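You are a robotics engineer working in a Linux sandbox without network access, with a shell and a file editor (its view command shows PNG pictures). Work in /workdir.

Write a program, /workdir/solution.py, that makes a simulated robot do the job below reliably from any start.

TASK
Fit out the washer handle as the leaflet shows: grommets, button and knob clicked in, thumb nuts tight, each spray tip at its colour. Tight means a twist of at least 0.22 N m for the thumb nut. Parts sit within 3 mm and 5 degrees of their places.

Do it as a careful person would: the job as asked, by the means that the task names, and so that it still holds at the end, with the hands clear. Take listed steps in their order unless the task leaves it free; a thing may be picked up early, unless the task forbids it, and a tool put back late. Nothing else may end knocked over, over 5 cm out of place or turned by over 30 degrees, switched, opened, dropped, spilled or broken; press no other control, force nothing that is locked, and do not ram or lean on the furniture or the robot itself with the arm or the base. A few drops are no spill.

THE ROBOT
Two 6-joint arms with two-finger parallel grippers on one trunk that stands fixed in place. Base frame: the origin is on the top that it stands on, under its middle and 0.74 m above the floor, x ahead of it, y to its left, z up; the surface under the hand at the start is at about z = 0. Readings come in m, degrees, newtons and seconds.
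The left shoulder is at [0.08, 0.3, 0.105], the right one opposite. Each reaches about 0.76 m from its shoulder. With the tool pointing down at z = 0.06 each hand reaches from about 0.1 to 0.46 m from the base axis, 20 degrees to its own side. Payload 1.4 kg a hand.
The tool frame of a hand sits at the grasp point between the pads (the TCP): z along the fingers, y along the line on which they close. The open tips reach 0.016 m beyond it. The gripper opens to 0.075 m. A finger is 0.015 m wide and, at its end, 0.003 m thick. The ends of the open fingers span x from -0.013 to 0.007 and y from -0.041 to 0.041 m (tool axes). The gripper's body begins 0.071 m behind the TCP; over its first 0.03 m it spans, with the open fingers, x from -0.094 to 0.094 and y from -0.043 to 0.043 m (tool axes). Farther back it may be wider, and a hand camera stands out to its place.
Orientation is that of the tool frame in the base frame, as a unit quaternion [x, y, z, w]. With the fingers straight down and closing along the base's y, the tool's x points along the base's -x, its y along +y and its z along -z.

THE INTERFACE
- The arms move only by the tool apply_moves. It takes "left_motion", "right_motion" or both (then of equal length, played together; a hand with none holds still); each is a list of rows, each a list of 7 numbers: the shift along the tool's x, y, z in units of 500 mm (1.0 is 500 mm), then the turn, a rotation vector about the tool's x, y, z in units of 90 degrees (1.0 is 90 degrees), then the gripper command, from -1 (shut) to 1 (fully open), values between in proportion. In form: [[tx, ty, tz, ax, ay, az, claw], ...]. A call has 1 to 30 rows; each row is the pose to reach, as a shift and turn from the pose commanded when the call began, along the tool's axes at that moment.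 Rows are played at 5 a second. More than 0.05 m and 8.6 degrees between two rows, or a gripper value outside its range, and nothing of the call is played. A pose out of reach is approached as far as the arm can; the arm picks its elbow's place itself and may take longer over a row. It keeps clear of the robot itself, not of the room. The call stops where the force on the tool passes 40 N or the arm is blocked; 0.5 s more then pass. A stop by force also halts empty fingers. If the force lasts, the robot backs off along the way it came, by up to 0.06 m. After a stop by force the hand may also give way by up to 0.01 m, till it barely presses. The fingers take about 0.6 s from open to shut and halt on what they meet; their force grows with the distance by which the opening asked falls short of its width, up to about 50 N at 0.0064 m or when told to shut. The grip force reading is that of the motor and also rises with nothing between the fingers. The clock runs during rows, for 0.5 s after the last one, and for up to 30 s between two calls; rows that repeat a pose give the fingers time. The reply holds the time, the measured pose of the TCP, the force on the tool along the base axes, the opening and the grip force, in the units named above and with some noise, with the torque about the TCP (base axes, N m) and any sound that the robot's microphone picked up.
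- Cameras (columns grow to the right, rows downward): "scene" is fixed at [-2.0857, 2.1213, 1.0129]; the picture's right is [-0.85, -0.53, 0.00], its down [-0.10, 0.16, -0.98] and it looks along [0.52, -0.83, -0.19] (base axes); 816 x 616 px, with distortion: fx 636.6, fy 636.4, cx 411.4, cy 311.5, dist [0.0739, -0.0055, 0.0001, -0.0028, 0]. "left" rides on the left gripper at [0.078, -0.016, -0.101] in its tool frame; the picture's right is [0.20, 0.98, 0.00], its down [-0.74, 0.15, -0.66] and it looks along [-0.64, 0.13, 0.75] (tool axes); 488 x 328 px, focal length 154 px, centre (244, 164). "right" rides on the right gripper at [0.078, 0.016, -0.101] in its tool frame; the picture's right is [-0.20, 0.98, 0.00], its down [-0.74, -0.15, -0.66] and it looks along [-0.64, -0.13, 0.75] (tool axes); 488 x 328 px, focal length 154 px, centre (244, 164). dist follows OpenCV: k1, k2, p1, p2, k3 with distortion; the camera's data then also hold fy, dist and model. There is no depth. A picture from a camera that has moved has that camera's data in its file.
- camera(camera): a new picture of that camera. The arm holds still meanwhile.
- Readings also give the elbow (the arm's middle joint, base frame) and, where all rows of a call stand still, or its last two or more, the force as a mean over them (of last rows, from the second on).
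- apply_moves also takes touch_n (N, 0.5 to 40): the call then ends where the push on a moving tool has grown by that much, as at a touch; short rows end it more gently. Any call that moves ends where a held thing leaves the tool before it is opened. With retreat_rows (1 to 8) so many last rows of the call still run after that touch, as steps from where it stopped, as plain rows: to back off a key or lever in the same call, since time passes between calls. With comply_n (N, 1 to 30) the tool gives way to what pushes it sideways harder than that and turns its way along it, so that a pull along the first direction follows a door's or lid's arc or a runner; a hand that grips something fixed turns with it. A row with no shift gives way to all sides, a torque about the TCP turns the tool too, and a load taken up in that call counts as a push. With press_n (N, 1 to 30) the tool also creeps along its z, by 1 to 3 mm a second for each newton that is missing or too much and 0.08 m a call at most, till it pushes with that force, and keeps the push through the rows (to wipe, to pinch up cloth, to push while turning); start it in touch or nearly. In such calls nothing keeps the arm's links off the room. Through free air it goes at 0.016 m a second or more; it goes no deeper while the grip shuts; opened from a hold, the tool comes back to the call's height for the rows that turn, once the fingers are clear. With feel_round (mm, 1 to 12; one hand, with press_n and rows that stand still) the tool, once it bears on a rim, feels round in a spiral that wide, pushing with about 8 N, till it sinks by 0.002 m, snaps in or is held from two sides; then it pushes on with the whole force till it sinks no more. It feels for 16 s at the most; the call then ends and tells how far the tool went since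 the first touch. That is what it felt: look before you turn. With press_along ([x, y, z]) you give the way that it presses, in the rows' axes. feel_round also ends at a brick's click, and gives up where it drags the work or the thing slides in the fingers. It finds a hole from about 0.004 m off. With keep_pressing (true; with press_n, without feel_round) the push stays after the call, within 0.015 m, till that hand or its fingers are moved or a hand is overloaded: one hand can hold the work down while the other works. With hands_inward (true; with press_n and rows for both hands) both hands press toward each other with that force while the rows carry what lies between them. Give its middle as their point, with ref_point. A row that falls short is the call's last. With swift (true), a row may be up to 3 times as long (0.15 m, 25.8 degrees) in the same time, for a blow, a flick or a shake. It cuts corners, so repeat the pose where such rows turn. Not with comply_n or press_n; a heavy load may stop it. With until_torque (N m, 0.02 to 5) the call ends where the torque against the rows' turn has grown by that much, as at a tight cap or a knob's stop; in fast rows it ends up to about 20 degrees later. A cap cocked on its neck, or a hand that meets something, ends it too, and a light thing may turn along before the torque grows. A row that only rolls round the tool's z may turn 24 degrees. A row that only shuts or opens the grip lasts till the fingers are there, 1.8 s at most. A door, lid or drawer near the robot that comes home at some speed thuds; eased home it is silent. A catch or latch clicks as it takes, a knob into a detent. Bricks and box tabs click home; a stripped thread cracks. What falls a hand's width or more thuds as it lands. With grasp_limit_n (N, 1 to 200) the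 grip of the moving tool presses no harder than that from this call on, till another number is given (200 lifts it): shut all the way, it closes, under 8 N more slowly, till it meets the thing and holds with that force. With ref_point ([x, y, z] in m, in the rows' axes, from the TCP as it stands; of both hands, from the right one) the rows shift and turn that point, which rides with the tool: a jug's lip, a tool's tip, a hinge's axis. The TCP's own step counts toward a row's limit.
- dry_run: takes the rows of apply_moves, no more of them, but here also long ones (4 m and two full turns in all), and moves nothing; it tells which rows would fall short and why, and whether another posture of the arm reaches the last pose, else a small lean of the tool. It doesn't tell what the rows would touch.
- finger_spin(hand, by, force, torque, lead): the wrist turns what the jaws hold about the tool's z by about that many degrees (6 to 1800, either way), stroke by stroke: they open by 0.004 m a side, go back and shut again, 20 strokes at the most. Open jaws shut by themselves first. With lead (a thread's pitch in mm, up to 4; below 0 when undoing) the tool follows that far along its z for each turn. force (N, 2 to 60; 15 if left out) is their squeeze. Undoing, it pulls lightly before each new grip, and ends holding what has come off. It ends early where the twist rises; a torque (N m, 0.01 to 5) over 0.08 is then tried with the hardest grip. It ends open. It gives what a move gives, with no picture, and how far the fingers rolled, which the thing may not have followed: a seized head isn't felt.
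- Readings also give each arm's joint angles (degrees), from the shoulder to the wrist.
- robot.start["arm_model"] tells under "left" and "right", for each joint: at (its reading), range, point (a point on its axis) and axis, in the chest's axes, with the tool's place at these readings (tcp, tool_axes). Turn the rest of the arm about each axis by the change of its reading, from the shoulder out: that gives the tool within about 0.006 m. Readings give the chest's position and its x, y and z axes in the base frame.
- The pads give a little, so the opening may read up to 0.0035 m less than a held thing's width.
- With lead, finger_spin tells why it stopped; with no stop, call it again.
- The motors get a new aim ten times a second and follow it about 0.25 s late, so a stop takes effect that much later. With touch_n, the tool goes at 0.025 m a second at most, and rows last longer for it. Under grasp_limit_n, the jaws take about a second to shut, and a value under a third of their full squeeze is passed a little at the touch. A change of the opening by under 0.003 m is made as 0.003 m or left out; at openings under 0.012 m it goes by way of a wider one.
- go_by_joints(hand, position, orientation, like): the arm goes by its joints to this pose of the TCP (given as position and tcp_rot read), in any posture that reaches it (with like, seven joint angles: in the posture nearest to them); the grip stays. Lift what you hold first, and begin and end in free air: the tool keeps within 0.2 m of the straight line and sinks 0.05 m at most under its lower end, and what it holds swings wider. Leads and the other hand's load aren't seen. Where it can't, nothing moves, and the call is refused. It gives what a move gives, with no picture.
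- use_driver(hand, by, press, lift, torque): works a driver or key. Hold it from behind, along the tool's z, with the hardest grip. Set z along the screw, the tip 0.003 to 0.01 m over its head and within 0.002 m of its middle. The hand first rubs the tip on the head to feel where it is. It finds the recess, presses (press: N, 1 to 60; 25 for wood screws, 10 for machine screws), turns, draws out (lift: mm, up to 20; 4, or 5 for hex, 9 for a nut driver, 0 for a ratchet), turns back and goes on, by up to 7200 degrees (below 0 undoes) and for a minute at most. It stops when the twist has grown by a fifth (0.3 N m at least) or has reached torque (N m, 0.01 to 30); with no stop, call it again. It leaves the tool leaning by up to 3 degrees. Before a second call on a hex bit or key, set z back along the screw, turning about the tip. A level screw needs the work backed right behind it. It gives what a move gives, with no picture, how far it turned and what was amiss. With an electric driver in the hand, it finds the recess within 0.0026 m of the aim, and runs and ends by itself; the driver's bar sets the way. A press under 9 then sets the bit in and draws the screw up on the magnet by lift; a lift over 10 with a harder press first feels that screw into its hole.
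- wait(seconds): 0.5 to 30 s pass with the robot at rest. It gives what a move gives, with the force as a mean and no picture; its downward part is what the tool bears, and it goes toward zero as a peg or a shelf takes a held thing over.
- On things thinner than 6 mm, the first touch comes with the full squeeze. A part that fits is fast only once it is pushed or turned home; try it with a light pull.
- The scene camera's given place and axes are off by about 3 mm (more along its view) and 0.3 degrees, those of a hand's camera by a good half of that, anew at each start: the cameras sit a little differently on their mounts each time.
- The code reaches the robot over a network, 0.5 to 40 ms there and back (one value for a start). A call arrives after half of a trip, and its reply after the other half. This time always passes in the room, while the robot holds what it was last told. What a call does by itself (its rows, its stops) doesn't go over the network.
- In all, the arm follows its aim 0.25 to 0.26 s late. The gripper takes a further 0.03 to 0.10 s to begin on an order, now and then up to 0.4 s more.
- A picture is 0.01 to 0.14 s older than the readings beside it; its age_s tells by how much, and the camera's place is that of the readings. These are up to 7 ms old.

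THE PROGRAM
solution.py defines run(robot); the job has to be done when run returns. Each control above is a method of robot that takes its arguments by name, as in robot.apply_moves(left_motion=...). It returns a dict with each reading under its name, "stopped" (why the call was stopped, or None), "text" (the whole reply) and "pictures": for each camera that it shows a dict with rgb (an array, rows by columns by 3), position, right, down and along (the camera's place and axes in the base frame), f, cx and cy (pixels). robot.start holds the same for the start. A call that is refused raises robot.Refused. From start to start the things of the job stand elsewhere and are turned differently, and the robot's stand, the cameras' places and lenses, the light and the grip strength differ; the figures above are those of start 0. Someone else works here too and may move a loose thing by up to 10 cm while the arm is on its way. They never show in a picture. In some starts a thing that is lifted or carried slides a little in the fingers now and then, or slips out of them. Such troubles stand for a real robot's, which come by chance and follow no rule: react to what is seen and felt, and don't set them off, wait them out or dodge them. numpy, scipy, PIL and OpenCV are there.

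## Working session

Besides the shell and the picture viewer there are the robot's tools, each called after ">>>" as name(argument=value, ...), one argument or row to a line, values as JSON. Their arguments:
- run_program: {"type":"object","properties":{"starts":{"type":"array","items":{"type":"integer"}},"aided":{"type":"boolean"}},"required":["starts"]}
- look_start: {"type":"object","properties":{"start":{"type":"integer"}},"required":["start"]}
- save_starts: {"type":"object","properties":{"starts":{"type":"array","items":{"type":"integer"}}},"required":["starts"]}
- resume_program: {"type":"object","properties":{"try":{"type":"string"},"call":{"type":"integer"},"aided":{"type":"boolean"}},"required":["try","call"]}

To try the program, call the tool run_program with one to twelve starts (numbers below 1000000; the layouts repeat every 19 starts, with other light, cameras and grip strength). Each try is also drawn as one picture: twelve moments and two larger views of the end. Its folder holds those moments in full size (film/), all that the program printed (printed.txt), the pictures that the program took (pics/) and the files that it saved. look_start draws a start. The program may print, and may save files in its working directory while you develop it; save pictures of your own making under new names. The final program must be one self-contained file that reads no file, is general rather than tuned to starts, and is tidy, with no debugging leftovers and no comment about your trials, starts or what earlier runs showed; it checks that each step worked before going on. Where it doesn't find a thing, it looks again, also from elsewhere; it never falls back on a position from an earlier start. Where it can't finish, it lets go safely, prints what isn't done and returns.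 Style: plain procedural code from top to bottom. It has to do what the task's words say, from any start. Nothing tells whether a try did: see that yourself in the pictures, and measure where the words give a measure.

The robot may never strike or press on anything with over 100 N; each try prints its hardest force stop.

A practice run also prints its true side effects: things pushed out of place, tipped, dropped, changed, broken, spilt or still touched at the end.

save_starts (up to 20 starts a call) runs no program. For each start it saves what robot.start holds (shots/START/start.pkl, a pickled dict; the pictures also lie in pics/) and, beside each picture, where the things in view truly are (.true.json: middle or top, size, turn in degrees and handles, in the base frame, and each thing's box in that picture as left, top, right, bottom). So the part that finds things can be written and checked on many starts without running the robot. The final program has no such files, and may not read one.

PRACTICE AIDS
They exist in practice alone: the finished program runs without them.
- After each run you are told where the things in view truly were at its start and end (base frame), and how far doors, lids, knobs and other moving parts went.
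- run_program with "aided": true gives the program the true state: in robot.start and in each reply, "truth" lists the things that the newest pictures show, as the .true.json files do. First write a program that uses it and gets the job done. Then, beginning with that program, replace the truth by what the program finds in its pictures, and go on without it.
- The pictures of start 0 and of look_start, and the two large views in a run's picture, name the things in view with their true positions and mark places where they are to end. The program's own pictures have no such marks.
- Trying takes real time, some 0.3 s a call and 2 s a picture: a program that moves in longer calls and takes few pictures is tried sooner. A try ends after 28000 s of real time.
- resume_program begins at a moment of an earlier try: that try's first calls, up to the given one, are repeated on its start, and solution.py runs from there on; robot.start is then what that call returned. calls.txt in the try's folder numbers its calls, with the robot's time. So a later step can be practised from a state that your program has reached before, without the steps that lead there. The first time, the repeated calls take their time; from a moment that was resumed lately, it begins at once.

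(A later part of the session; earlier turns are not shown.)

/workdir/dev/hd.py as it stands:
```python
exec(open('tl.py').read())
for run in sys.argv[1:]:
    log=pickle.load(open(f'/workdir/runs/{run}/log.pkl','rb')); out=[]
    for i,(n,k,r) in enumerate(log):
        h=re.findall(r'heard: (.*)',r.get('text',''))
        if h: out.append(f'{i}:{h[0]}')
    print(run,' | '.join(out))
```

>>> run_program(
  starts=[54,55,47,49,50,53,56,41,43,39],
  aided=true,
)

```text
start 54: the program ran to its end; ended at 1493 s after 976 calls; force stops 0; side effects: none; picture: runs/025_start54/film.png
truly, at the start (base frame, m): washer handle middle [0.339, 0.09, 0.037], turned -90.0 degrees; spray tip middle [0.316, -0.28, 0.029], turned 70.0 degrees; spray tip middle [0.41, -0.25, 0.033], turned -90.0 degrees; spray tip middle [0.124, -0.25, 0.017], turned 75.0 degrees; spray tip middle [0.36, -0.25, 0.033], turned -90.0 degrees; hose hook middle [0.152, 0.487, 0.028], turned 0.0 degrees; gun holder middle [0.383, 0.35, 0.038], turned -90.0 degrees; tip cleaner middle [0.347, -0.215, 0.033], turned -2.0 degrees; grommet middle [0.278, -0.191, 0.02], turned -149.0 degrees; grommet middle [0.335, -0.17, 0.02], turned -90.0 degrees; grommet middle [0.422, -0.195, 0.02], turned -179.0 degrees; grommet middle [0.473, -0.177, 0.02], turned 138.0 degrees; thumb nut middle [0.152, 0.395, 0.009], turned 59.0 degrees; thumb nut middle [0.29, 0.43, 0.021], turned -90.0 degrees; stop button middle [0.318, 0.495, 0.024], turned 133.0 degrees; soap knob middle [0.461, 0.448, 0.021], turned 116.0 degrees
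truly, at the end (base frame, m): washer handle middle [0.338, 0.092, 0.037], turned -90.0 degrees; spray tip middle [0.375, 0.142, 0.055], turned -45.0 degrees; spray tip middle [0.374, 0.092, 0.055], turned 144.0 degrees; spray tip middle [0.374, 0.042, 0.055], turned -56.0 degrees; spray tip middle [0.374, -0.008, 0.055], turned -57.0 degrees; hose hook middle [0.287, 0.237, 0.073], turned -90.0 degrees; gun holder middle [0.277, -0.052, 0.072], turned -90.0 degrees; tip cleaner middle [0.273, 0.027, 0.049], turned -15.0 degrees; grommet middle [0.374, -0.008, 0.047], turned 175.0 degrees; grommet middle [0.374, 0.142, 0.047], turned -112.0 degrees; grommet middle [0.374, 0.042, 0.047], turned -154.0 degrees; grommet middle [0.374, 0.092, 0.047], turned 160.0 degrees; thumb nut middle [0.255, 0.237, 0.063], turned 52.0 degrees; thumb nut middle [0.254, -0.053, 0.063], turned 122.0 degrees; soap knob middle [0.274, 0.092, 0.056], turned 53.0 degrees; blue tray middle [0.195, 0.53, -0.196], turned -90.0 degrees
All parts are fitted.
VERDICT ['stop button unseen', 'soap knob unseen'] {'pick ': 21, 'enter ': 23, 'OFF': 1, 'SLIP': 2, 'UNFIT': 2, 'stock': 2, 'examine': 9}
cpu 105 wall 2524 MB 351

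start 55: the program ran to its end; ended at 1390 s after 950 calls; force stops 0; side effects: none; picture: runs/025_start55/film.png
truly, at the start (base frame, m): washer handle middle [0.339, 0.09, 0.037], turned -90.0 degrees; spray tip middle [0.332, -0.293, 0.023], turned -179.0 degrees; spray tip middle [0.423, -0.279, 0.029], turned -74.0 degrees; spray tip middle [0.376, -0.293, 0.029], turned -41.0 degrees; hose hook middle [0.202, 0.484, 0.04], turned -95.0 degrees; gun holder middle [0.437, 0.411, 0.038], turned -30.0 degrees; grommet middle [0.361, -0.219, 0.02], turned -80.0 degrees; grommet middle [0.387, -0.162, 0.02], turned 75.0 degrees; grommet middle [0.455, -0.17, 0.02], turned -90.0 degrees; thumb nut middle [0.19, 0.372, 0.021], turned -29.0 degrees; thumb nut middle [0.29, 0.43, 0.021], turned -90.0 degrees; stop button middle [0.34, 0.44, 0.024], turned -55.0 degrees; soap knob middle [0.4, 0.509, 0.021], turned -159.0 degrees; orange t-shirt middle [0.616, -0.284, 0.046], its own corners (two of the hem, then the upper outer ends) [[0.518, -0.241, 0.002], [0.55, -0.26, 0.001], [0.52, -0.324, 0.03], [0.52, -0.309, 0.004]], the middle of its top edge [0.675, -0.305, 0.079], 12% lying open; handle board middle [0.335, 0.09, 0.016], turned -90.0 degrees; handle panel leaflet middle [0.617, 0.105, 0.133], turned -90.0 degrees
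truly, at the end (base frame, m): washer handle middle [0.337, 0.091, 0.037], turned -90.0 degrees; spray tip middle [0.375, 0.191, 0.055], turned -166.0 degrees; hose hook middle [0.286, 0.237, 0.073], turned -91.0 degrees; gun holder middle [0.277, -0.053, 0.072], turned -90.0 degrees; grommet middle [0.374, 0.191, 0.047], turned -43.0 degrees; grommet middle [0.374, 0.141, 0.047], turned -63.0 degrees; thumb nut middle [0.254, 0.236, 0.063], turned -119.0 degrees; soap knob middle [0.274, 0.091, 0.056], turned 125.0 degrees; blue tray middle [0.195, 0.53, -0.196], turned -90.0 degrees
All parts are fitted.
VERDICT [] {'pick ': 19, 'enter ': 23, 'STOP': 1, 'OFF': 2, 'SLIP': 1, 'UNFIT': 2, 'stock': 1, 'examine': 5}
cpu 88 wall 2397 MB 432

start 47: the program ran to its end; ended at 1533 s after 1109 calls; force stops 0; side effects: none; picture: runs/025_start47/film.png
truly, at the start (base frame, m): washer handle middle [0.339, 0.09, 0.037], turned -90.0 degrees; spray tip middle [0.339, -0.213, 0.029], turned -75.0 degrees; spray tip middle [0.451, -0.22, 0.029], turned 19.0 degrees; spray tip middle [0.36, -0.25, 0.033], turned -90.0 degrees; hose hook middle [0.253, 0.35, 0.04], turned -90.0 degrees; gun holder middle [0.279, 0.511, 0.038], turned -71.0 degrees; tip cleaner middle [0.368, -0.294, 0.033], turned 150.0 degrees; grommet middle [0.32, -0.165, 0.02], turned 114.0 degrees; grommet middle [0.395, -0.196, 0.02], turned -22.0 degrees; grommet middle [0.479, -0.156, 0.02], turned -36.0 degrees; thumb nut middle [0.238, 0.435, 0.021], turned 24.0 degrees; thumb nut middle [0.344, 0.438, 0.021], turned -108.0 degrees; stop button middle [0.392, 0.419, 0.024], turned -93.0 degrees; soap knob middle [0.45, 0.34, 0.021], turned -35.0 degrees; orange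 t-shirt middle [0.616, -0.284, 0.046], its own corners (two of the hem, then the upper outer ends) [[0.518, -0.241, 0.002], [0.55, -0.26, 0.001], [0.52, -0.324, 0.03], [0.52, -0.309, 0.004]], the middle of its top edge [0.675, -0.305, 0.079], 12% lying open; handle board middle [0.335, 0.09, 0.016], turned -90.0 degrees
truly, at the end (base frame, m): washer handle middle [0.338, 0.091, 0.037], turned -90.0 degrees; spray tip middle [0.375, 0.192, 0.055], turned -73.0 degrees; spray tip middle [0.374, 0.141, 0.055], turned -6.0 degrees; spray tip middle [0.374, 0.041, 0.055], turned -73.0 degrees; spray tip middle [0.374, -0.009, 0.055], turned -67.0 degrees; hose hook middle [0.287, 0.236, 0.073], turned -90.0 degrees; gun holder middle [0.277, -0.053, 0.072], turned -90.0 degrees; grommet middle [0.374, -0.009, 0.047], turned 112.0 degrees; grommet middle [0.374, 0.141, 0.047], turned -72.0 degrees; grommet middle [0.375, 0.191, 0.047], turned 170.0 degrees; grommet middle [0.374, 0.041, 0.047], turned 82.0 degrees; grommet middle [0.374, 0.091, 0.047], turned 28.0 degrees; thumb nut middle [0.255, 0.236, 0.063], turned -56.0 degrees; thumb nut middle [0.254, -0.054, 0.063], turned 133.0 degrees; soap knob middle [0.274, 0.091, 0.056], turned -93.0 degrees; blue tray middle [0.195, 0.53, -0.196], turned -90.0 degrees
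All parts are fitted.
VERDICT ['soap knob unseen'] {'pick ': 21, 'enter ': 31, 'NOT ENT': 1, 'OFF': 6, 'SLIP': 1, 'UNFIT': 3, 'stock': 2, 'examine': 7}
cpu 91 wall 2677 MB 450

start 49: the program ran to its end; ended at 1405 s after 972 calls; force stops 0; side effects: none; picture: runs/025_start49/film.png
truly, at the start (base frame, m): washer handle middle [0.34, 0.096, 0.037], turned -91.0 degrees; spray tip middle [0.404, -0.205, 0.029], turned 2.0 degrees; spray tip middle [0.361, -0.21, 0.029], turned 67.0 degrees; hose hook middle [0.231, 0.381, 0.04], turned 86.0 degrees; gun holder middle [0.387, 0.356, 0.038], turned -91.0 degrees; tip cleaner middle [0.336, -0.295, 0.033], turned 111.0 degrees; grommet middle [0.333, -0.164, 0.02], turned -91.0 degrees; grommet middle [0.393, -0.165, 0.02], turned -91.0 degrees; grommet middle [0.453, -0.165, 0.02], turned -91.0 degrees; thumb nut middle [0.131, 0.452, 0.009], turned -20.0 degrees; thumb nut middle [0.309, 0.518, 0.021], turned -79.0 degrees; stop button middle [0.363, 0.458, 0.024], turned -3.0 degrees; soap knob middle [0.411, 0.487, 0.021], turned 51.0 degrees; orange t-shirt middle [0.616, -0.284, 0.046], its own corners (two of the hem, then the upper outer ends) [[0.518, -0.241, 0.002], [0.55, -0.26, 0.001], [0.52, -0.324, 0.03], [0.52, -0.309, 0.004]], the middle of its top edge [0.675, -0.305, 0.079], 12% lying open; handle board middle [0.336, 0.096, 0.016], turned -91.0 degrees; handle panel leaflet middle [0.615, 0.09, 0.133], turned -90.0 degrees
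truly, at the end (base frame, m): washer handle middle [0.339, 0.098, 0.037], turned -91.0 degrees; spray tip middle [0.377, 0.147, 0.055], turned 34.0 degrees; spray tip middle [0.376, 0.097, 0.055], turned 74.0 degrees; spray tip middle [0.375, 0.047, 0.055], turned 38.0 degrees; spray tip middle [0.374, -0.003, 0.055], turned 70.0 degrees; hose hook middle [0.291, 0.244, 0.073], turned -91.0 degrees; gun holder middle [0.276, -0.046, 0.072], turned -91.0 degrees; grommet middle [0.374, -0.003, 0.047], turned 70.0 degrees; grommet middle [0.376, 0.097, 0.047], turned -42.0 degrees; grommet middle [0.375, 0.047, 0.047], turned -42.0 degrees; thumb nut middle [0.258, 0.244, 0.063], turned -115.0 degrees; thumb nut middle [0.254, -0.046, 0.063], turned 128.0 degrees; soap knob middle [0.276, 0.099, 0.056], turned -25.0 degrees; blue tray middle [0.195, 0.53, -0.196], turned -90.0 degrees
All parts are fitted.
VERDICT ['soap knob unseen'] {'pick ': 22, 'enter ': 21, 'NOT ENT': 1, 'NO WAY': 1, 'STOP': 1, 'OFF': 3, 'SLIP': 1, 'UNFIT': 2, 'stock': 2, 'examine': 7}
cpu 84 wall 2322 MB 452

start 50: the program ran to its end; ended at 1593 s after 1096 calls; force stops 0; side effects: none; picture: runs/025_start50/film.png
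truly, at the start (base frame, m): washer handle middle [0.339, 0.14, 0.037], turned -90.0 degrees; spray tip middle [0.31, -0.2, 0.033], turned -90.0 degrees; spray tip middle [0.41, -0.2, 0.033], turned -90.0 degrees; spray tip middle [0.339, -0.236, 0.029], turned -174.0 degrees; hose hook middle [0.131, 0.446, 0.032], turned 40.0 degrees; gun holder middle [0.414, 0.54, 0.038], turned -53.0 degrees; tip cleaner middle [0.38, -0.235, 0.033], turned -26.0 degrees; grommet middle [0.335, -0.12, 0.02], turned -90.0 degrees; grommet middle [0.353, -0.17, 0.02], turned 22.0 degrees; grommet middle [0.484, -0.114, 0.02], turned -58.0 degrees; thumb nut middle [0.135, 0.517, 0.009], turned 31.0 degrees; thumb nut middle [0.29, 0.48, 0.021], turned -90.0 degrees; stop button middle [0.324, 0.543, 0.024], turned -54.0 degrees; soap knob middle [0.462, 0.446, 0.021], turned -59.0 degrees; handle board middle [0.335, 0.14, 0.016], turned -90.0 degrees; orange t-shirt middle [0.616, -0.234, 0.046], its own corners (two of the hem, then the upper outer ends) [[0.518, -0.191, 0.002], [0.55, -0.21, 0.001], [0.52, -0.274, 0.03], [0.52, -0.259, 0.004]], the middle of its top edge [0.675, -0.255, 0.079], 12% lying open
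truly, at the end (base frame, m): washer handle middle [0.337, 0.142, 0.037], turned -90.0 degrees; spray tip middle [0.373, 0.242, 0.055], turned -42.0 degrees; spray tip middle [0.374, 0.193, 0.055], turned -44.0 degrees; spray tip middle [0.373, 0.142, 0.055], turned -125.0 degrees; hose hook middle [0.286, 0.288, 0.073], turned -90.0 degrees; gun holder middle [0.276, -0.002, 0.072], turned -90.0 degrees; grommet middle [0.373, 0.142, 0.047], turned 65.0 degrees; grommet middle [0.373, 0.192, 0.047], turned -42.0 degrees; grommet middle [0.373, 0.242, 0.047], turned -42.0 degrees; grommet middle [0.373, 0.042, 0.047], turned 94.0 degrees; grommet middle [0.373, 0.092, 0.047], turned -8.0 degrees; thumb nut middle [0.253, 0.287, 0.063], turned -178.0 degrees; soap knob middle [0.273, 0.142, 0.056], turned -113.0 degrees; blue tray middle [0.195, 0.58, -0.196], turned -90.0 degrees; handle board middle [0.335, 0.14, 0.016], turned -90.0 degrees
All parts are fitted.
VERDICT ['stop button unseen', 'soap knob unseen'] {'pick ': 21, 'enter ': 29, 'NOT ENT': 2, 'NO WAY': 1, 'STOP': 1, 'OFF': 4, 'UNFIT': 2, 'stock': 5, 'examine': 7}
cpu 111 wall 2626 MB 374

start 53: the program ran to its end; ended at 2234 s after 1353 calls; force stops 0; side effects: none; picture: runs/025_start53/film.png
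truly, at the start (base frame, m): washer handle middle [0.339, -0.01, 0.037], turned -90.0 degrees; spray tip middle [0.302, -0.383, 0.029], turned -39.0 degrees; spray tip middle [0.41, -0.35, 0.033], turned -90.0 degrees; spray tip middle [0.392, -0.398, 0.029], turned -144.0 degrees; hose hook middle [0.157, 0.228, 0.028], turned 1.0 degrees; gun holder middle [0.449, 0.282, 0.038], turned 161.0 degrees; tip cleaner middle [0.34, -0.289, 0.033], turned -57.0 degrees; grommet middle [0.291, -0.296, 0.02], turned 106.0 degrees; grommet middle [0.338, -0.248, 0.02], turned 6.0 degrees; grommet middle [0.398, -0.295, 0.02], turned 111.0 degrees; grommet middle [0.468, -0.317, 0.02], turned -127.0 degrees; thumb nut middle [0.2, 0.416, 0.021], turned -30.0 degrees; thumb nut middle [0.328, 0.412, 0.021], turned -42.0 degrees; stop button middle [0.403, 0.407, 0.024], turned -21.0 degrees; soap knob middle [0.486, 0.38, 0.021], turned 148.0 degrees; orange t-shirt middle [0.616, -0.384, 0.046], its own corners (two of the hem, then the upper outer ends) [[0.518, -0.341, 0.002], [0.55, -0.36, 0.001], [0.52, -0.424, 0.03], [0.52, -0.409, 0.004]], the middle of its top edge [0.675, -0.405, 0.079], 12% lying open
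truly, at the end (base frame, m): washer handle middle [0.338, -0.008, 0.037], turned -90.0 degrees; spray tip middle [0.375, 0.092, 0.055], turned 71.0 degrees; spray tip middle [0.375, 0.041, 0.055], turned -43.0 degrees; spray tip middle [0.374, -0.008, 0.055], turned -74.0 degrees; spray tip middle [0.374, -0.059, 0.055], turned -114.0 degrees; spray tip middle [0.261, -0.35, 0.033], turned -93.0 degrees; hose hook middle [0.288, 0.137, 0.073], turned -91.0 degrees; gun holder middle [0.276, -0.153, 0.072], turned -91.0 degrees; tip cleaner middle [0.274, -0.073, 0.049], turned -5.0 degrees; grommet middle [0.161, -0.308, 0.008], turned 129.0 degrees; grommet middle [0.374, -0.008, 0.047], turned 152.0 degrees; grommet middle [0.374, -0.058, 0.047], turned 16.0 degrees; thumb nut middle [0.254, -0.153, 0.063], turned 171.0 degrees; thumb nut middle [0.255, 0.137, 0.063], turned 166.0 degrees; blue tray middle [0.195, 0.43, -0.196], turned -90.0 degrees; mat middle [0.195, -0.33, -0.205], turned -180.0 degrees
Not done: grommet, blue spray tip.
VERDICT ['grommet unseen', 'blue spray tip unseen'] {'pick ': 46, 'enter ': 19, 'STOP': 17, 'OFF': 3, 'SLIP': 1, 'UNFIT': 6, 'stock': 1, 'examine': 33}
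cpu 214 wall 3519 MB 325

start 56: the program ran to its end; ended at 1359 s after 920 calls; force stops 0; side effects: none; picture: runs/025_start56/film.png
truly, at the start (base frame, m): washer handle middle [0.289, 0.24, 0.037], turned -90.0 degrees; spray tip middle [0.359, -0.127, 0.029], turned -79.0 degrees; spray tip middle [0.106, -0.097, 0.017], turned 1.0 degrees; hose hook middle [0.077, 0.528, 0.028], turned -123.0 degrees; gun holder middle [0.284, 0.652, 0.038], turned 64.0 degrees; grommet middle [0.386, -0.008, 0.02], turned -176.0 degrees; thumb nut middle [0.129, 0.632, 0.021], turned -57.0 degrees; thumb nut middle [0.242, 0.559, 0.021], turned 74.0 degrees; stop button middle [0.327, 0.546, 0.024], turned -135.0 degrees; soap knob middle [0.443, 0.646, 0.021], turned -130.0 degrees; handle board middle [0.285, 0.24, 0.016], turned -90.0 degrees; handle panel leaflet middle [0.566, 0.211, 0.133], turned -90.0 degrees; orange t-shirt middle [0.566, -0.134, 0.046], its own corners (two of the hem, then the upper outer ends) [[0.468, -0.091, 0.002], [0.5, -0.11, 0.001], [0.47, -0.174, 0.03], [0.47, -0.159, 0.004]], the middle of its top edge [0.625, -0.155, 0.079], 12% lying open
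truly, at the end (base frame, m): washer handle middle [0.288, 0.241, 0.037], turned -90.0 degrees; spray tip middle [0.325, 0.342, 0.055], turned -26.0 degrees; spray tip middle [0.325, 0.291, 0.055], turned 2.0 degrees; spray tip middle [0.324, 0.241, 0.055], turned 82.0 degrees; spray tip middle [0.324, 0.191, 0.055], turned -54.0 degrees; spray tip middle [0.325, 0.141, 0.055], turned -57.0 degrees; hose hook middle [0.238, 0.386, 0.073], turned -92.0 degrees; gun holder middle [0.227, 0.096, 0.072], turned -91.0 degrees; tip cleaner middle [0.224, 0.177, 0.049], turned 93.0 degrees; grommet middle [0.324, 0.141, 0.047], turned 81.0 degrees; grommet middle [0.325, 0.291, 0.047], turned -67.0 degrees; grommet middle [0.325, 0.191, 0.047], turned -65.0 degrees; grommet middle [0.325, 0.241, 0.047], turned -58.0 degrees; grommet middle [0.325, 0.341, 0.047], turned -148.0 degrees; thumb nut middle [0.204, 0.097, 0.063], turned 111.0 degrees; thumb nut middle [0.205, 0.387, 0.063], turned 1.0 degrees
All parts are fitted.
VERDICT ['soap knob unseen'] {'pick ': 26, 'enter ': 17, 'SLIP': 1, 'UNFIT': 2, 'stock': 1, 'examine': 11}
cpu 77 wall 2406 MB 220

start 41: the program ran to its end; ended at 1411 s after 1042 calls; force stops 0; side effects: none; picture: runs/025_start41/film.png
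truly, at the start (base frame, m): washer handle middle [0.339, -0.01, 0.037], turned -90.0 degrees; spray tip middle [0.296, -0.327, 0.032], turned 86.0 degrees; spray tip middle [0.41, -0.35, 0.033], turned -90.0 degrees; spray tip middle [0.185, -0.302, 0.029], turned 92.0 degrees; spray tip middle [0.36, -0.35, 0.033], turned -90.0 degrees; spray tip middle [0.26, -0.35, 0.033], turned -90.0 degrees; hose hook middle [0.253, 0.25, 0.04], turned -90.0 degrees; gun holder middle [0.403, 0.249, 0.038], turned 84.0 degrees; tip cleaner middle [0.383, -0.387, 0.033], turned 9.0 degrees; grommet middle [0.155, -0.237, 0.008], turned 156.0 degrees; grommet middle [0.335, -0.27, 0.02], turned -90.0 degrees; grommet middle [0.395, -0.27, 0.02], turned -90.0 degrees; grommet middle [0.455, -0.27, 0.02], turned -90.0 degrees; thumb nut middle [0.29, 0.33, 0.021], turned -90.0 degrees; stop button middle [0.31, 0.418, 0.024], turned -35.0 degrees; soap knob middle [0.425, 0.381, 0.021], turned -4.0 degrees
truly, at the end (base frame, m): washer handle middle [0.337, -0.008, 0.037], turned -90.0 degrees; spray tip middle [0.375, 0.091, 0.055], turned -105.0 degrees; spray tip middle [0.374, -0.009, 0.055], turned 166.0 degrees; spray tip middle [0.373, -0.058, 0.055], turned -52.0 degrees; spray tip middle [0.373, -0.109, 0.055], turned -47.0 degrees; hose hook middle [0.287, 0.137, 0.073], turned -90.0 degrees; gun holder middle [0.275, -0.153, 0.072], turned -90.0 degrees; tip cleaner middle [0.273, -0.074, 0.049], turned 58.0 degrees; grommet middle [0.374, 0.041, 0.047], turned -29.0 degrees; grommet middle [0.374, 0.091, 0.047], turned -65.0 degrees; thumb nut middle [0.255, 0.137, 0.063], turned 46.0 degrees; thumb nut middle [0.253, -0.153, 0.063], turned -176.0 degrees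; stop button middle [0.274, 0.057, 0.048], turned -120.0 degrees; soap knob middle [0.274, -0.008, 0.056], turned -60.0 degrees; folded orange t-shirt middle [0.193, -0.421, -0.17], turned -179.0 degrees; folded orange t-shirt middle [0.198, -0.415, -0.189], turned 179.0 degrees
All parts are fitted.
VERDICT ['soap knob unseen'] {'pick ': 20, 'enter ': 31, 'OFF': 6, 'SLIP': 2, 'stock': 1, 'examine': 7}
cpu 83 wall 2444 MB 430

start 43: the program ran to its end; ended at 1222 s after 843 calls; force stops 0; side effects: none; picture: runs/025_start43/film.png
truly, at the start (base frame, m): washer handle middle [0.339, 0.09, 0.037], turned -90.0 degrees; spray tip middle [0.3, -0.211, 0.029], turned -38.0 degrees; spray tip middle [0.425, -0.281, 0.029], turned 119.0 degrees; spray tip middle [0.197, -0.194, 0.029], turned 168.0 degrees; spray tip middle [0.355, -0.212, 0.029], turned -167.0 degrees; spray tip middle [0.26, -0.25, 0.033], turned -90.0 degrees; hose hook middle [0.124, 0.448, 0.028], turned -161.0 degrees; gun holder middle [0.457, 0.476, 0.038], turned -16.0 degrees; tip cleaner middle [0.342, -0.298, 0.033], turned -65.0 degrees; grommet middle [0.149, -0.177, 0.008], turned 24.0 degrees; grommet middle [0.275, -0.17, 0.02], turned -90.0 degrees; grommet middle [0.333, -0.15, 0.02], turned 132.0 degrees; grommet middle [0.392, -0.158, 0.02], turned -113.0 degrees; grommet middle [0.455, -0.17, 0.02], turned -90.0 degrees; thumb nut middle [0.257, 0.347, 0.021], turned 74.0 degrees; thumb nut middle [0.311, 0.478, 0.021], turned -97.0 degrees
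truly, at the end (base frame, m): washer handle middle [0.337, 0.092, 0.037], turned -90.0 degrees; spray tip middle [0.374, 0.192, 0.055], turned -3.0 degrees; spray tip middle [0.374, 0.142, 0.055], turned 104.0 degrees; spray tip middle [0.374, 0.091, 0.055], turned -156.0 degrees; spray tip middle [0.373, 0.041, 0.055], turned 171.0 degrees; spray tip middle [0.374, -0.008, 0.055], turned -66.0 degrees; hose hook middle [0.287, 0.236, 0.073], turned -90.0 degrees; gun holder middle [0.277, -0.053, 0.072], turned -90.0 degrees; tip cleaner middle [0.273, 0.026, 0.049], turned -2.0 degrees; grommet middle [0.374, -0.009, 0.047], turned 52.0 degrees; grommet middle [0.374, 0.141, 0.047], turned -44.0 degrees; grommet middle [0.374, 0.191, 0.047], turned 180.0 degrees; grommet middle [0.374, 0.091, 0.047], turned -74.0 degrees; grommet middle [0.374, 0.041, 0.047], turned -72.0 degrees; thumb nut middle [0.254, 0.237, 0.063], turned 2.0 degrees; thumb nut middle [0.254, -0.053, 0.063], turned 130.0 degrees
All parts are fitted.
VERDICT ['stop button unseen', 'soap knob unseen'] {'pick ': 17, 'enter ': 20, 'OFF': 3, 'SLIP': 1, 'UNFIT': 2, 'stock': 1, 'examine': 2}
cpu 53 wall 2151 MB 222

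start 39: the program ran to its end; ended at 2095 s after 1481 calls; force stops 1, the hardest at 40 N; side effects: none; picture: runs/025_start39/film.png
truly, at the start (base frame, m): washer handle middle [0.339, 0.09, 0.037], turned -90.0 degrees; spray tip middle [0.325, -0.296, 0.029], turned -104.0 degrees; spray tip middle [0.408, -0.229, 0.033], turned 10.0 degrees; spray tip middle [0.131, -0.238, 0.017], turned 179.0 degrees; spray tip middle [0.36, -0.25, 0.033], turned -90.0 degrees; hose hook middle [0.152, 0.416, 0.035], turned 71.0 degrees; gun holder middle [0.383, 0.35, 0.038], turned -90.0 degrees; tip cleaner middle [0.393, -0.295, 0.033], turned 14.0 degrees; grommet middle [0.219, -0.145, 0.02], turned -176.0 degrees; grommet middle [0.308, -0.211, 0.02], turned -176.0 degrees; grommet middle [0.335, -0.17, 0.02], turned -90.0 degrees; grommet middle [0.395, -0.17, 0.02], turned -90.0 degrees; grommet middle [0.438, -0.173, 0.02], turned -15.0 degrees; thumb nut middle [0.26, 0.511, 0.021], turned 60.0 degrees; thumb nut middle [0.301, 0.44, 0.021], turned -27.0 degrees; stop button middle [0.354, 0.478, 0.024], turned -32.0 degrees
truly, at the end (base frame, m): washer handle middle [0.337, 0.092, 0.037], turned -90.0 degrees; spray tip middle [0.374, 0.192, 0.055], turned -53.0 degrees; spray tip middle [0.374, 0.142, 0.055], turned -95.0 degrees; spray tip middle [0.374, 0.092, 0.055], turned 135.0 degrees; spray tip middle [0.374, 0.042, 0.055], turned -41.0 degrees; spray tip middle [0.374, -0.008, 0.055], turned 15.0 degrees; hose hook middle [0.286, 0.238, 0.073], turned -90.0 degrees; gun holder middle [0.276, -0.052, 0.072], turned -91.0 degrees; tip cleaner middle [0.273, 0.027, 0.049], turned 88.0 degrees; grommet middle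 [0.374, 0.142, 0.047], turned -131.0 degrees; grommet middle [0.373, -0.008, 0.047], turned 142.0 degrees; grommet middle [0.374, 0.192, 0.047], turned -50.0 degrees; grommet middle [0.374, 0.042, 0.047], turned 7.0 degrees; grommet middle [0.374, 0.092, 0.047], turned 48.0 degrees; thumb nut middle [0.253, -0.053, 0.063], turned -58.0 degrees; thumb nut middle [0.254, 0.237, 0.063], turned -60.0 degrees
All parts are fitted.
VERDICT ['stop button unseen', 'soap knob unseen'] {'pick ': 25, 'enter ': 42, 'NOT ENT': 1, 'STOP': 1, 'OFF': 17, 'SLIP': 2, 'UNFIT': 2, 'stock': 5, 'examine': 14}
cpu 143 wall 3292 MB 468
```

```bash
cd /workdir; cut -c1-420 runs/025_start53/notes.txt | sed -n '14,40p'; cd dev; python hd.py $(cd ../runs; ls -d 025*)
```

```text
#278 v68 seen1 0.78 [0.0 -0.0 1.3] t0 push 5:1.3 11:-1.2 snap3 16:-2.7
#278 v68 == grommet True 380
#284 v69 wide pick grommet right 18.2 lean8 0.76 [-1.9 0.3 -0.0] STOP right hand out of reach, approached as far as the arm can: row 5 (row 5: the arm would meet the robot's body; short by 0.006 m and 0.0 degrees) e [-1.1 0.3 6.4]
#290 v71 wide examine grommet 0.74 [-153.0 -298.6 5.8] t1
#297 v72 wide pick grommet right 18.3 lean1 0.71 [3.8 0.6 0.0] STOP right hand out of reach, approached as far as the arm can: row 1 (row 1: the arm would meet the robot's body; short by 0.013 m and 1.0 degrees) e [2.3 -0.1 37.3]
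#303 v74 wide examine grommet 0.78 [-154.9 -297.7 7.0] t0
#318 v75 pick grommet right 18.7 lean8 0.68 [-0.6 -0.6 0.0] e [-1.8 0.9 13.2]
#323 v77 examine grommet 0.77 [-154.5 -298.2 7.2] t0
#338 v78 pick grommet right 19.5 lean16 0.65 [-1.1 1.0 0.0] e [-3.8 2.0 4.1]
#344 v80 examine grommet 0.84 [-155.3 -298.0 7.3] t0
#359 v81 wide pick grommet right 19.6 lean16 0.63 [5.2 -1.1 -0.1] e [0.0 0.1 10.0]
#366 v83 examine grommet 0.75 [-154.6 -298.1 7.0] t0
#379 v84 pick grommet right 20.8 lean8 0.69 [-0.9 -0.4 0.0] e [-1.0 -0.4 9.7]
#385 v86 examine grommet 0.77 [-154.6 -298.2 7.3] t0
#391 v87 pick grommet right 19.7 lean16 0.66 [-0.3 -0.1 0.0] STOP right hand out of reach, approached as far as the arm can: row 1 (row 1: the arm would meet the robot's body; short by 0.017 m and 2.0 degrees) e [0.2 -11.7 38.4]
#397 v89 examine grommet 0.73 [-154.7 -297.8 7.5] t0
#411 v90 pick grommet right 21.5 lean16 0.66 [-1.1 0.9 0.0] e [-2.5 0.0 5.0]
#417 v92 examine grommet 0.77 [-155.4 -297.9 7.3] t0
#425 v93 pick grommet right 21.6 lean16 0.63 [-0.2 0.1 0.1] STOP right hand out of reach, approached as far as the arm can: row 1 (row 1: the arm would meet the robot's body; short by 0.014 m and 1.0 degrees) e [2.4 9.9 36.8]
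#431 v95 wide examine grommet 0.77 [-153.1 -298.1 5.9] t1
#439 v96 wide pick grommet right 20.1 lean7 0.77 [-1.9 -0.3 0.0] STOP right hand out of reach, approached as far as the arm can: row 4 (row 4: the arm would meet the robot's body; short by 0.006 m and 0.0 degrees) e [-1.2 0.3 10.3]
#445 v98 examine grommet 0.79 [-155.0 -298.2 7.1] t0
#445 v98 == grommet False 724
#451 v100 UNFIT 16 0.00 examine stop button 0.64 [87.9 414.3 23.6] t1
#475 v104 pick stop button left 1.0 lean1 0.49 [0.5 0.4 0.0] e [-1.1 0.3 1.0] w25.5 grip 0.71 [0.3 0.0 0.0] hand 0.64 hand 0.69 enter [-1.2 0.0 -8.2] t1.8 4:0.7
#485 v106 seen1 0.46 [0.0 0.0 1.0] t1 push 5:2.2 snap5 11:-1.1
#485 v106 == stop button True 774
025_start39 105:snap | 143:snap | 287:snap | 336:snap | 415:snap | 498:snap | 526:snap
025_start41 157:snap | 240:snap | 276:snap | 334:snap | 375:snap | 415:snap | 453:snap
025_start43 107:snap | 140:snap | 178:snap | 208:snap | 241:snap | 277:snap | 304:snap
025_start47 111:snap | 161:snap | 241:snap | 388:snap | 446:snap | 527:snap | 557:snap
025_start49 107:snap | 142:snap | 173:snap | 230:snap | 266:snap | 307:snap | 333:snap
025_start50 100:snap | 141:snap | 178:snap | 227:snap | 324:snap | 357:snap | 383:snap
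025_start53 121:snap | 176:snap | 226:snap | 275:snap | 482:snap | 510:snap
025_start54 105:snap | 140:snap | 196:snap | 248:snap | 286:snap | 316:snap | 347:snap
025_start55 102:snap | 136:snap | 225:snap | 261:snap | 300:snap | 333:snap | 365:snap
025_start56 98:snap | 132:snap | 164:snap | 195:snap | 243:snap | 332:snap | 362:snap
```

```bash
cd /workdir; cut -c1-900 runs/025_start39/notes.txt | grep -v "== " | sed -n '10,70p'
```

```text
#240 v57 realign 3 [0.0 -0.1] -0.02
#277 v64 pick grommet right 2.9 lean24 0.91 [0.2 0.6 -0.2] e [-0.4 0.7 1.0] w23.7 grip 0.81 [0.5 -0.2 -0.0] hand 0.79 wide hand 0.67 hand 0.70 enter [1.9 2.2 -0.3] t1.0 hand 0.53 [0.1 0.1 0.7] 1 hand 0.73 [0.2 0.0 0.8] 0 enter [0.2 -0.7 -4.0] t0.6 2:-1.0
#290 v66 wide seen1 0.83 [-0.0 0.1 1.2] t0 push 5:-1.3 11:-0.9 snap2 16:-5.1
#297 v68 examine grommet 0.87 [-178.7 -132.5 6.6] t0
#323 v73 pick grommet left 1.1 lean8 0.90 [-0.5 0.9 -0.0] e [-0.3 0.7 0.9] w21.9 grip 0.79 [0.6 -0.5 -0.0] hand 0.74 hand 0.83 hand 0.88 enter [0.3 -0.5 -3.5] t1.0 2:-1.3
#339 v75 seen1 0.84 [0.1 -0.0 0.2] t1 push 5:-0.0 11:-1.1 snap3 16:-4.1
#407 v90 pick grommet right 1.6 lean8 0.85 [-0.3 -0.0 -0.1] e [0.1 -1.2 0.0] w23.2 grip 0.66 [0.1 -0.8 -0.0] hand 0.77 [-0.1 0.4 0.7] 0 hand 0.77 hand 0.82 enter [0.3 0.1 -0.3] t1.0 hand 0.77 hand 0.72 enter [0.2 0.1 -0.5] t1.1 hand 0.78 hand 0.76 enter [0.5 0.4 -0.6] t1.2 hand 0.73 hand 0.79 enter [0.2 1.8 -0.6] t1.0 hand 0.77 hand 0.72 [0.0 0.3 0.6] 1 enter [0.5 0.0 -0.7] t1.3 hand 0.63 hand 0.70 enter [-1.0 0.2 -4.0] t1.0 2:-0.3
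#418 v92 seen1 0.82 [0.0 0.0 1.0] t1 push 5:-0.8 11:-1.1 snap4 16:-2.8
#424 v94 examine stop button 0.40 [40.5 389.0 23.7] t1
#437 v99 stock 5 missing ['blue spray tip']
#451 v104 wide UNFIT 86 0.44 stock 5 missing ['yellow spray tip']
#456 v106 examine stop button 0.56 [40.1 387.1 23.9] t0
#469 v111 stock 5 missing []
#491 v115 pick stop button left 1.1 lean0 0.49 [0.7 0.7 0.1] e [0.3 0.4 0.5] w25.3 grip 0.71 [-0.3 -0.1 -0.0] hand 0.53 hand 0.69 enter [-0.8 0.3 -8.5] t1.2 4:1.4
#501 v117 seen1 0.50 [-0.1 0.0 0.9] t1 push 5:1.0 snap5 11:-1.4
#505 v119 UNFIT 24 0.00 examine soap knob 0.91 [91.7 401.5 20.8] t0
#531 v123 pick soap knob left 1.1 lean0 0.89 [-0.1 -0.2 -0.1] e [-0.3 -0.6 0.3] w28.3 grip 0.76 [-0.0 0.3 0.0] hand 0.85 hand 0.84 enter [0.1 0.5 -10.1] t1.3 4:0.5 9:-0.7 snap6 13:-1.9
#537 v125 examine hose hook 0.90 [-163.3 325.3 34.5] t17
#561 v130 pick hose hook left 1.3 lean9 0.90 [0.0 0.1 -0.7] e [0.6 0.2 0.3] w31.1 grip 0.92 [-0.2 -0.5 0.1] hand 0.92 hand 0.84 enter [-0.7 0.7 -8.1] t3.4 4:-0.7 hand 0.84
#562 v131 seen1 0.84 [-0.5 0.8 -1.2] t1
#589 v136 pick gun holder left 1.7 lean16 0.84 [0.1 -0.6 -0.1] e [-0.6 0.3 0.3] w43.0 grip 0.84 [-0.3 0.1 0.2] hand 0.92 hand 0.90 enter [0.0 0.8 -5.5] t1.1 4:-0.7 hand 0.80
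#590 v137 wide seen1 0.81 [-0.5 0.5 -0.0] t0
#613 v141 wide pick thumb nut left 0.7 lean0 0.91 [-0.1 -2.5 0.1] e [0.3 0.1 -1.1] w32.4 wide grip 0.80 [1.6 0.7 0.1] hand 0.84 hand 0.82 enter [1.2 0.5 -3.7] t0.8 4:-0.6
#714 v147 seen1 0.59 [-0.1 0.1 7.9] t1 strokes left 2.4 -320 120 -0.09 -0.05 -0.07 -0.04 wide -0.02 -0.04 0.01 0.01 wide 0.01 0.05 -0.02 -0.02 wide 0.03 -0.00 -0.07 -0.08 wide -0.06 0.00 0.58 free -0.04
#723 v150 realign 3 [1.1 -0.6] -0.08
#776 v157 pick thumb nut left 0.9 lean8 0.90 [1.1 -1.6 0.0] e [0.4 0.7 0.9] w32.4 grip 0.78 [0.1 0.3 0.1] hand 0.76 OFF 1.4 hand 0.71 OFF 1.7 hand 0.73 OFF 1.5 hand 0.71 hand 0.73 enter [0.3 0.1 -7.4] t1.6 4:-0.3
#878 v163 seen1 0.85 [0.0 0.0 5.6] t1 strokes left 2.4 0 120 0.01 -0.05 0.00 -0.04 0.01 0.04 0.03 0.04 0.05 -0.02 -0.04 0.01 -0.04 0.00 0.03 0.09 0.11 0.08 0.39 free 0.05
#885 v166 realign 3 [1.1 -1.4] 0.33
#961 v181 pick red spray tip right 5.8 lean40 0.86 [-2.1 -0.2 -0.2] e [-0.2 0.3 0.4] w19.3 wide grip 0.81 [1.1 -0.3 0.1] wide hand 0.60 hand 0.68 enter [2.9 0.5 1.0] t0.4 hand 0.68 hand 0.66 enter [-0.1 0.1 0.5] t1.1 hand 0.61 hand 0.66 enter [1.7 1.9 1.1] t0.6 hand 0.65 hand 0.66 enter [0.2 0.8 0.8] t0.7 hand 0.66 hand 0.66 enter [1.6 1.0 0.9] t1.3 hand 0.65 hand 0.61 enter [-0.8 -0.5 -0.9] t0.8 wide hand 0.28 urged [-2.2 -3.6 -14.6] 4:1.4 8:-1.5
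#962 v182 wide seen1 0.75 [0.1 -0.0 0.3] t0
#967 v184 examine yellow spray tip 0.81 [96.6 -297.8 23.3] t89
#981 v187 wide pick yellow spray tip right 17.1 lean1 0.74 [0.0 -0.4 -0.2] e [0.3 -0.2 0.9] w19.1 wide grip 0.86 [0.2 0.0 0.0] down 1 1.0 [-176.0 -112.9 8.5] t84 0.3 hand 0.79
#991 v189 examine yellow spray tip 0.85 [-175.2 -93.1 9.9] t89
#1007 v192 pick yellow spray tip left 13.2 lean1 0.78 [-0.1 -0.2 0.1] e [-0.5 -0.2 0.1] w19.3 grip 0.71 [0.0 0.5 0.0] down 2 1.0 [72.5 345.3 21.9] t89 0.7 wide hand 0.85
#1011 v194 examine yellow spray tip 0.92 [63.4 360.9 23.7] t90
#1051 v201 pick yellow spray tip left 8.9 lean42 0.76 [0.1 -0.6 -0.4] e [0.2 -0.3 -0.8] w19.1 grip 0.84 [0.1 -0.2 -0.1] hand 0.84 hand 0.78 enter [-0.2 0.0 -1.1] t1.5 wide hand 0.78 urged [-0.7 0.1 -1.2] hand 0.76 hand 0.60 enter [-2.6 1.0 -10.3] t2.8 4:-0.7 8:-3.6
#1052 v202 wide seen1 0.50 [-0.0 0.0 0.1] t0
#1090 v207 wide pick green spray tip right 3.1 lean16 0.84 [0.0 -1.0 0.1] e [0.3 -0.0 -1.1] w19.3 wide grip 0.28 [-2.4 0.0 -0.1] hand 0.38 [-0.5 0.3 -9.3] 2 SLIP OFF 1.7 hand 0.53 [0.2 -0.8 -3.7] 16 SLIP hand 0.57 enter [-1.8 -1.2 -7.9] t1.8 4:5.2 8:-0.8
#1102 v212 wide seen2 0.10 [0.3 0.1 15.9] t1 wide examine green spray tip 0.33 [66.0 -12.7 63.7] t119
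#1114 v217 stock 5 missing []
#1119 v219 examine green spray tip 0.86 [68.5 -15.9 59.0] t101
#1140 v222 pick green spray tip left 14.6 lean11 0.71 [-0.2 -0.9 -0.1] e [-0.9 0.1 -1.1] w19.6 grip 0.54 [-0.3 -0.4 0.0] down 2 1.0 [72.1 346.0 30.9] t108 0.8 hand 0.74
#1144 v224 examine green spray tip 0.82 [65.9 357.3 23.1] t90
#1177 v229 pick green spray tip left 9.4 lean42 0.78 [-0.4 -0.8 -0.2] e [-0.4 -1.0 -0.9] w19.3 grip 0.79 [0.3 -0.3 -0.1] hand 0.54 OFF 1.3 hand 0.57 hand 0.35 enter [-1.6 1.3 -11.1] t2.0 4:-0.8 8:-1.0
#1178 v230 seen1 0.49 [0.0 -0.0 0.1] t1
#1254 v245 pick white spray tip right 2.2 lean16 0.91 [-0.4 -0.4 0.1] e [-1.0 -0.0 0.8] w19.3 grip 0.87 [-0.0 -0.2 0.0] wide hand 0.82 hand 0.71 enter [4.0 -0.1 0.7] t0.9 hand 0.77 hand 0.69 enter [0.3 0.6 -0.2] t1.4 hand 0.71 hand 0.74 enter [1.0 0.6 -0.1] t1.3 hand 0.72 hand 0.73 enter [0.4 1.4 0.0] t1.3 hand 0.76 hand 0.78 enter [0.6 0.2 -0.4] t1.3 hand 0.75 OFF 1.0 hand 0.79 hand 0.63 enter [-1.3 -0.9 -11.4] t1.9 4:-0.7 8:-0.4
#1255 v246 seen1 0.84 [-0.1 -0.0 -0.2] t0
#1260 v248 examine blue spray tip 0.85 [-49.5 -299.1 22.4] t90
#1275 v251 pick blue spray tip right 15.6 lean6 0.77 [0.7 -0.5 -0.0] e [0.0 -0.3 0.1] w19.3 grip 0.78 [-0.2 0.2 0.0] down 0 1.0 [-176.0 4.9 13.3] t96 0.4 hand 0.75
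#1279 v253 examine blue spray tip 0.84 [-181.3 -9.6 9.7] t90
#1388 v275 pick blue spray tip right 11.1 lean42 0.66 [0.4 -0.4 -0.2] e [-0.9 -0.7 0.2] w19.1 grip 0.65 [0.4 1.1 0.4] down rack 0 [-100.3 -341.3 16.0] t0 3.4 wide hand 0.77 OFF 1.2 wide hand 0.72 wide hand 0.68 enter [-3.7 6.0 -2.8] t10.1 wide hand 0.67 urged [-4.5 6.7 -3.6] wide hand 0.71 wide hand 0.69 enter [-3.6 5.5 -2.1] t13.8 wide hand 0.68 urged [-3.6 6.5 -3.4] hand 0.73 hand 0.64 enter [-3.5 6.8 -3.4] t10.8 wide hand 0.66 urged [-3.7 7.7 -3.3] hand 0.77 OFF 1.3 hand 0.77 hand 0.72 [0.1 0.4 0.5] 0 enter [-5.6 6.6 -3.2] t10.9 wide hand 0.67 urged [-5.8 7.0 -3.2] hand 0.75 OFF 1.7 hand 0.75 hand 0.66 enter [-3.8 6.5 -3.4] t11.7 wide hand 0.66 urged [-4.1 6.5 -3.4] hand 0.75 hand 0.73 enter [-0.4 5.2 -5.6] t9.3
#1438 v283 pick blue spray tip right 1.5 lean8 0.84 [-0.4 -0.0 -0.0] e [-0.0 -0.4 -0.5] w19.1 grip 0.80 [-1.6 -0.0 -0.1] hand 0.74 hand 0.63 enter [1.3 1.3 1.2] t0.5 hand 0.63 OFF 1.1 hand 0.73 OFF 1.7 hand 0.77 hand 0.68 enter [-1.7 -0.4 -13.7] t3.2 4:0.1 8:-0.1
#1439 v284 seen1 0.75 [0.0 -0.1 0.4] t1
#1468 v289 pick tip cleaner right 0.9 lean8 0.73 [1.3 -0.8 -0.3] e [-0.3 -0.3 0.8] w13.3 grip 0.69 [-0.1 0.4 -0.1] wide hand 0.73 OFF 2.0 hand 0.82 hand 0.72 enter [-1.0 -0.7 -9.7] t1.4 4:-0.1
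#1469 v290 seen1 0.89 [0.0 0.4 -0.4] t1
#1480 v294 stop button seen3 0.50 [0.2 0.4 -0.1] t2 soap knob seen3 0.86 [0.1 0.0 -0.1] t0 hose hook seen3 0.71 [-0.8 1.0 -0.7] t1 gun holder seen3 0.64 [0.3 0.3 -1.2] t1 thumb nut seen3 0.47 [-0.2 -0.1 0.6] t1 thumb nut seen3 0.89 [0.0 -0.1 0.1] t0 red spray tip seen3 0.72 [-0.1 -0.1 0.8] t1 yellow spray tip seen3 0.78 [-0.0 -0.0 0.6] t0 green spray tip seen3 0.79 [0.1 -0.0 0.0] t0 white spray tip seen3 0.85 [0.0 0.0 0.4] t0 blue spray tip seen3 0.70 [-0.1 -0.1 0.4] t1 tip cleaner seen3 0.83 [-0.1 -0.1 -0.5] t0
```

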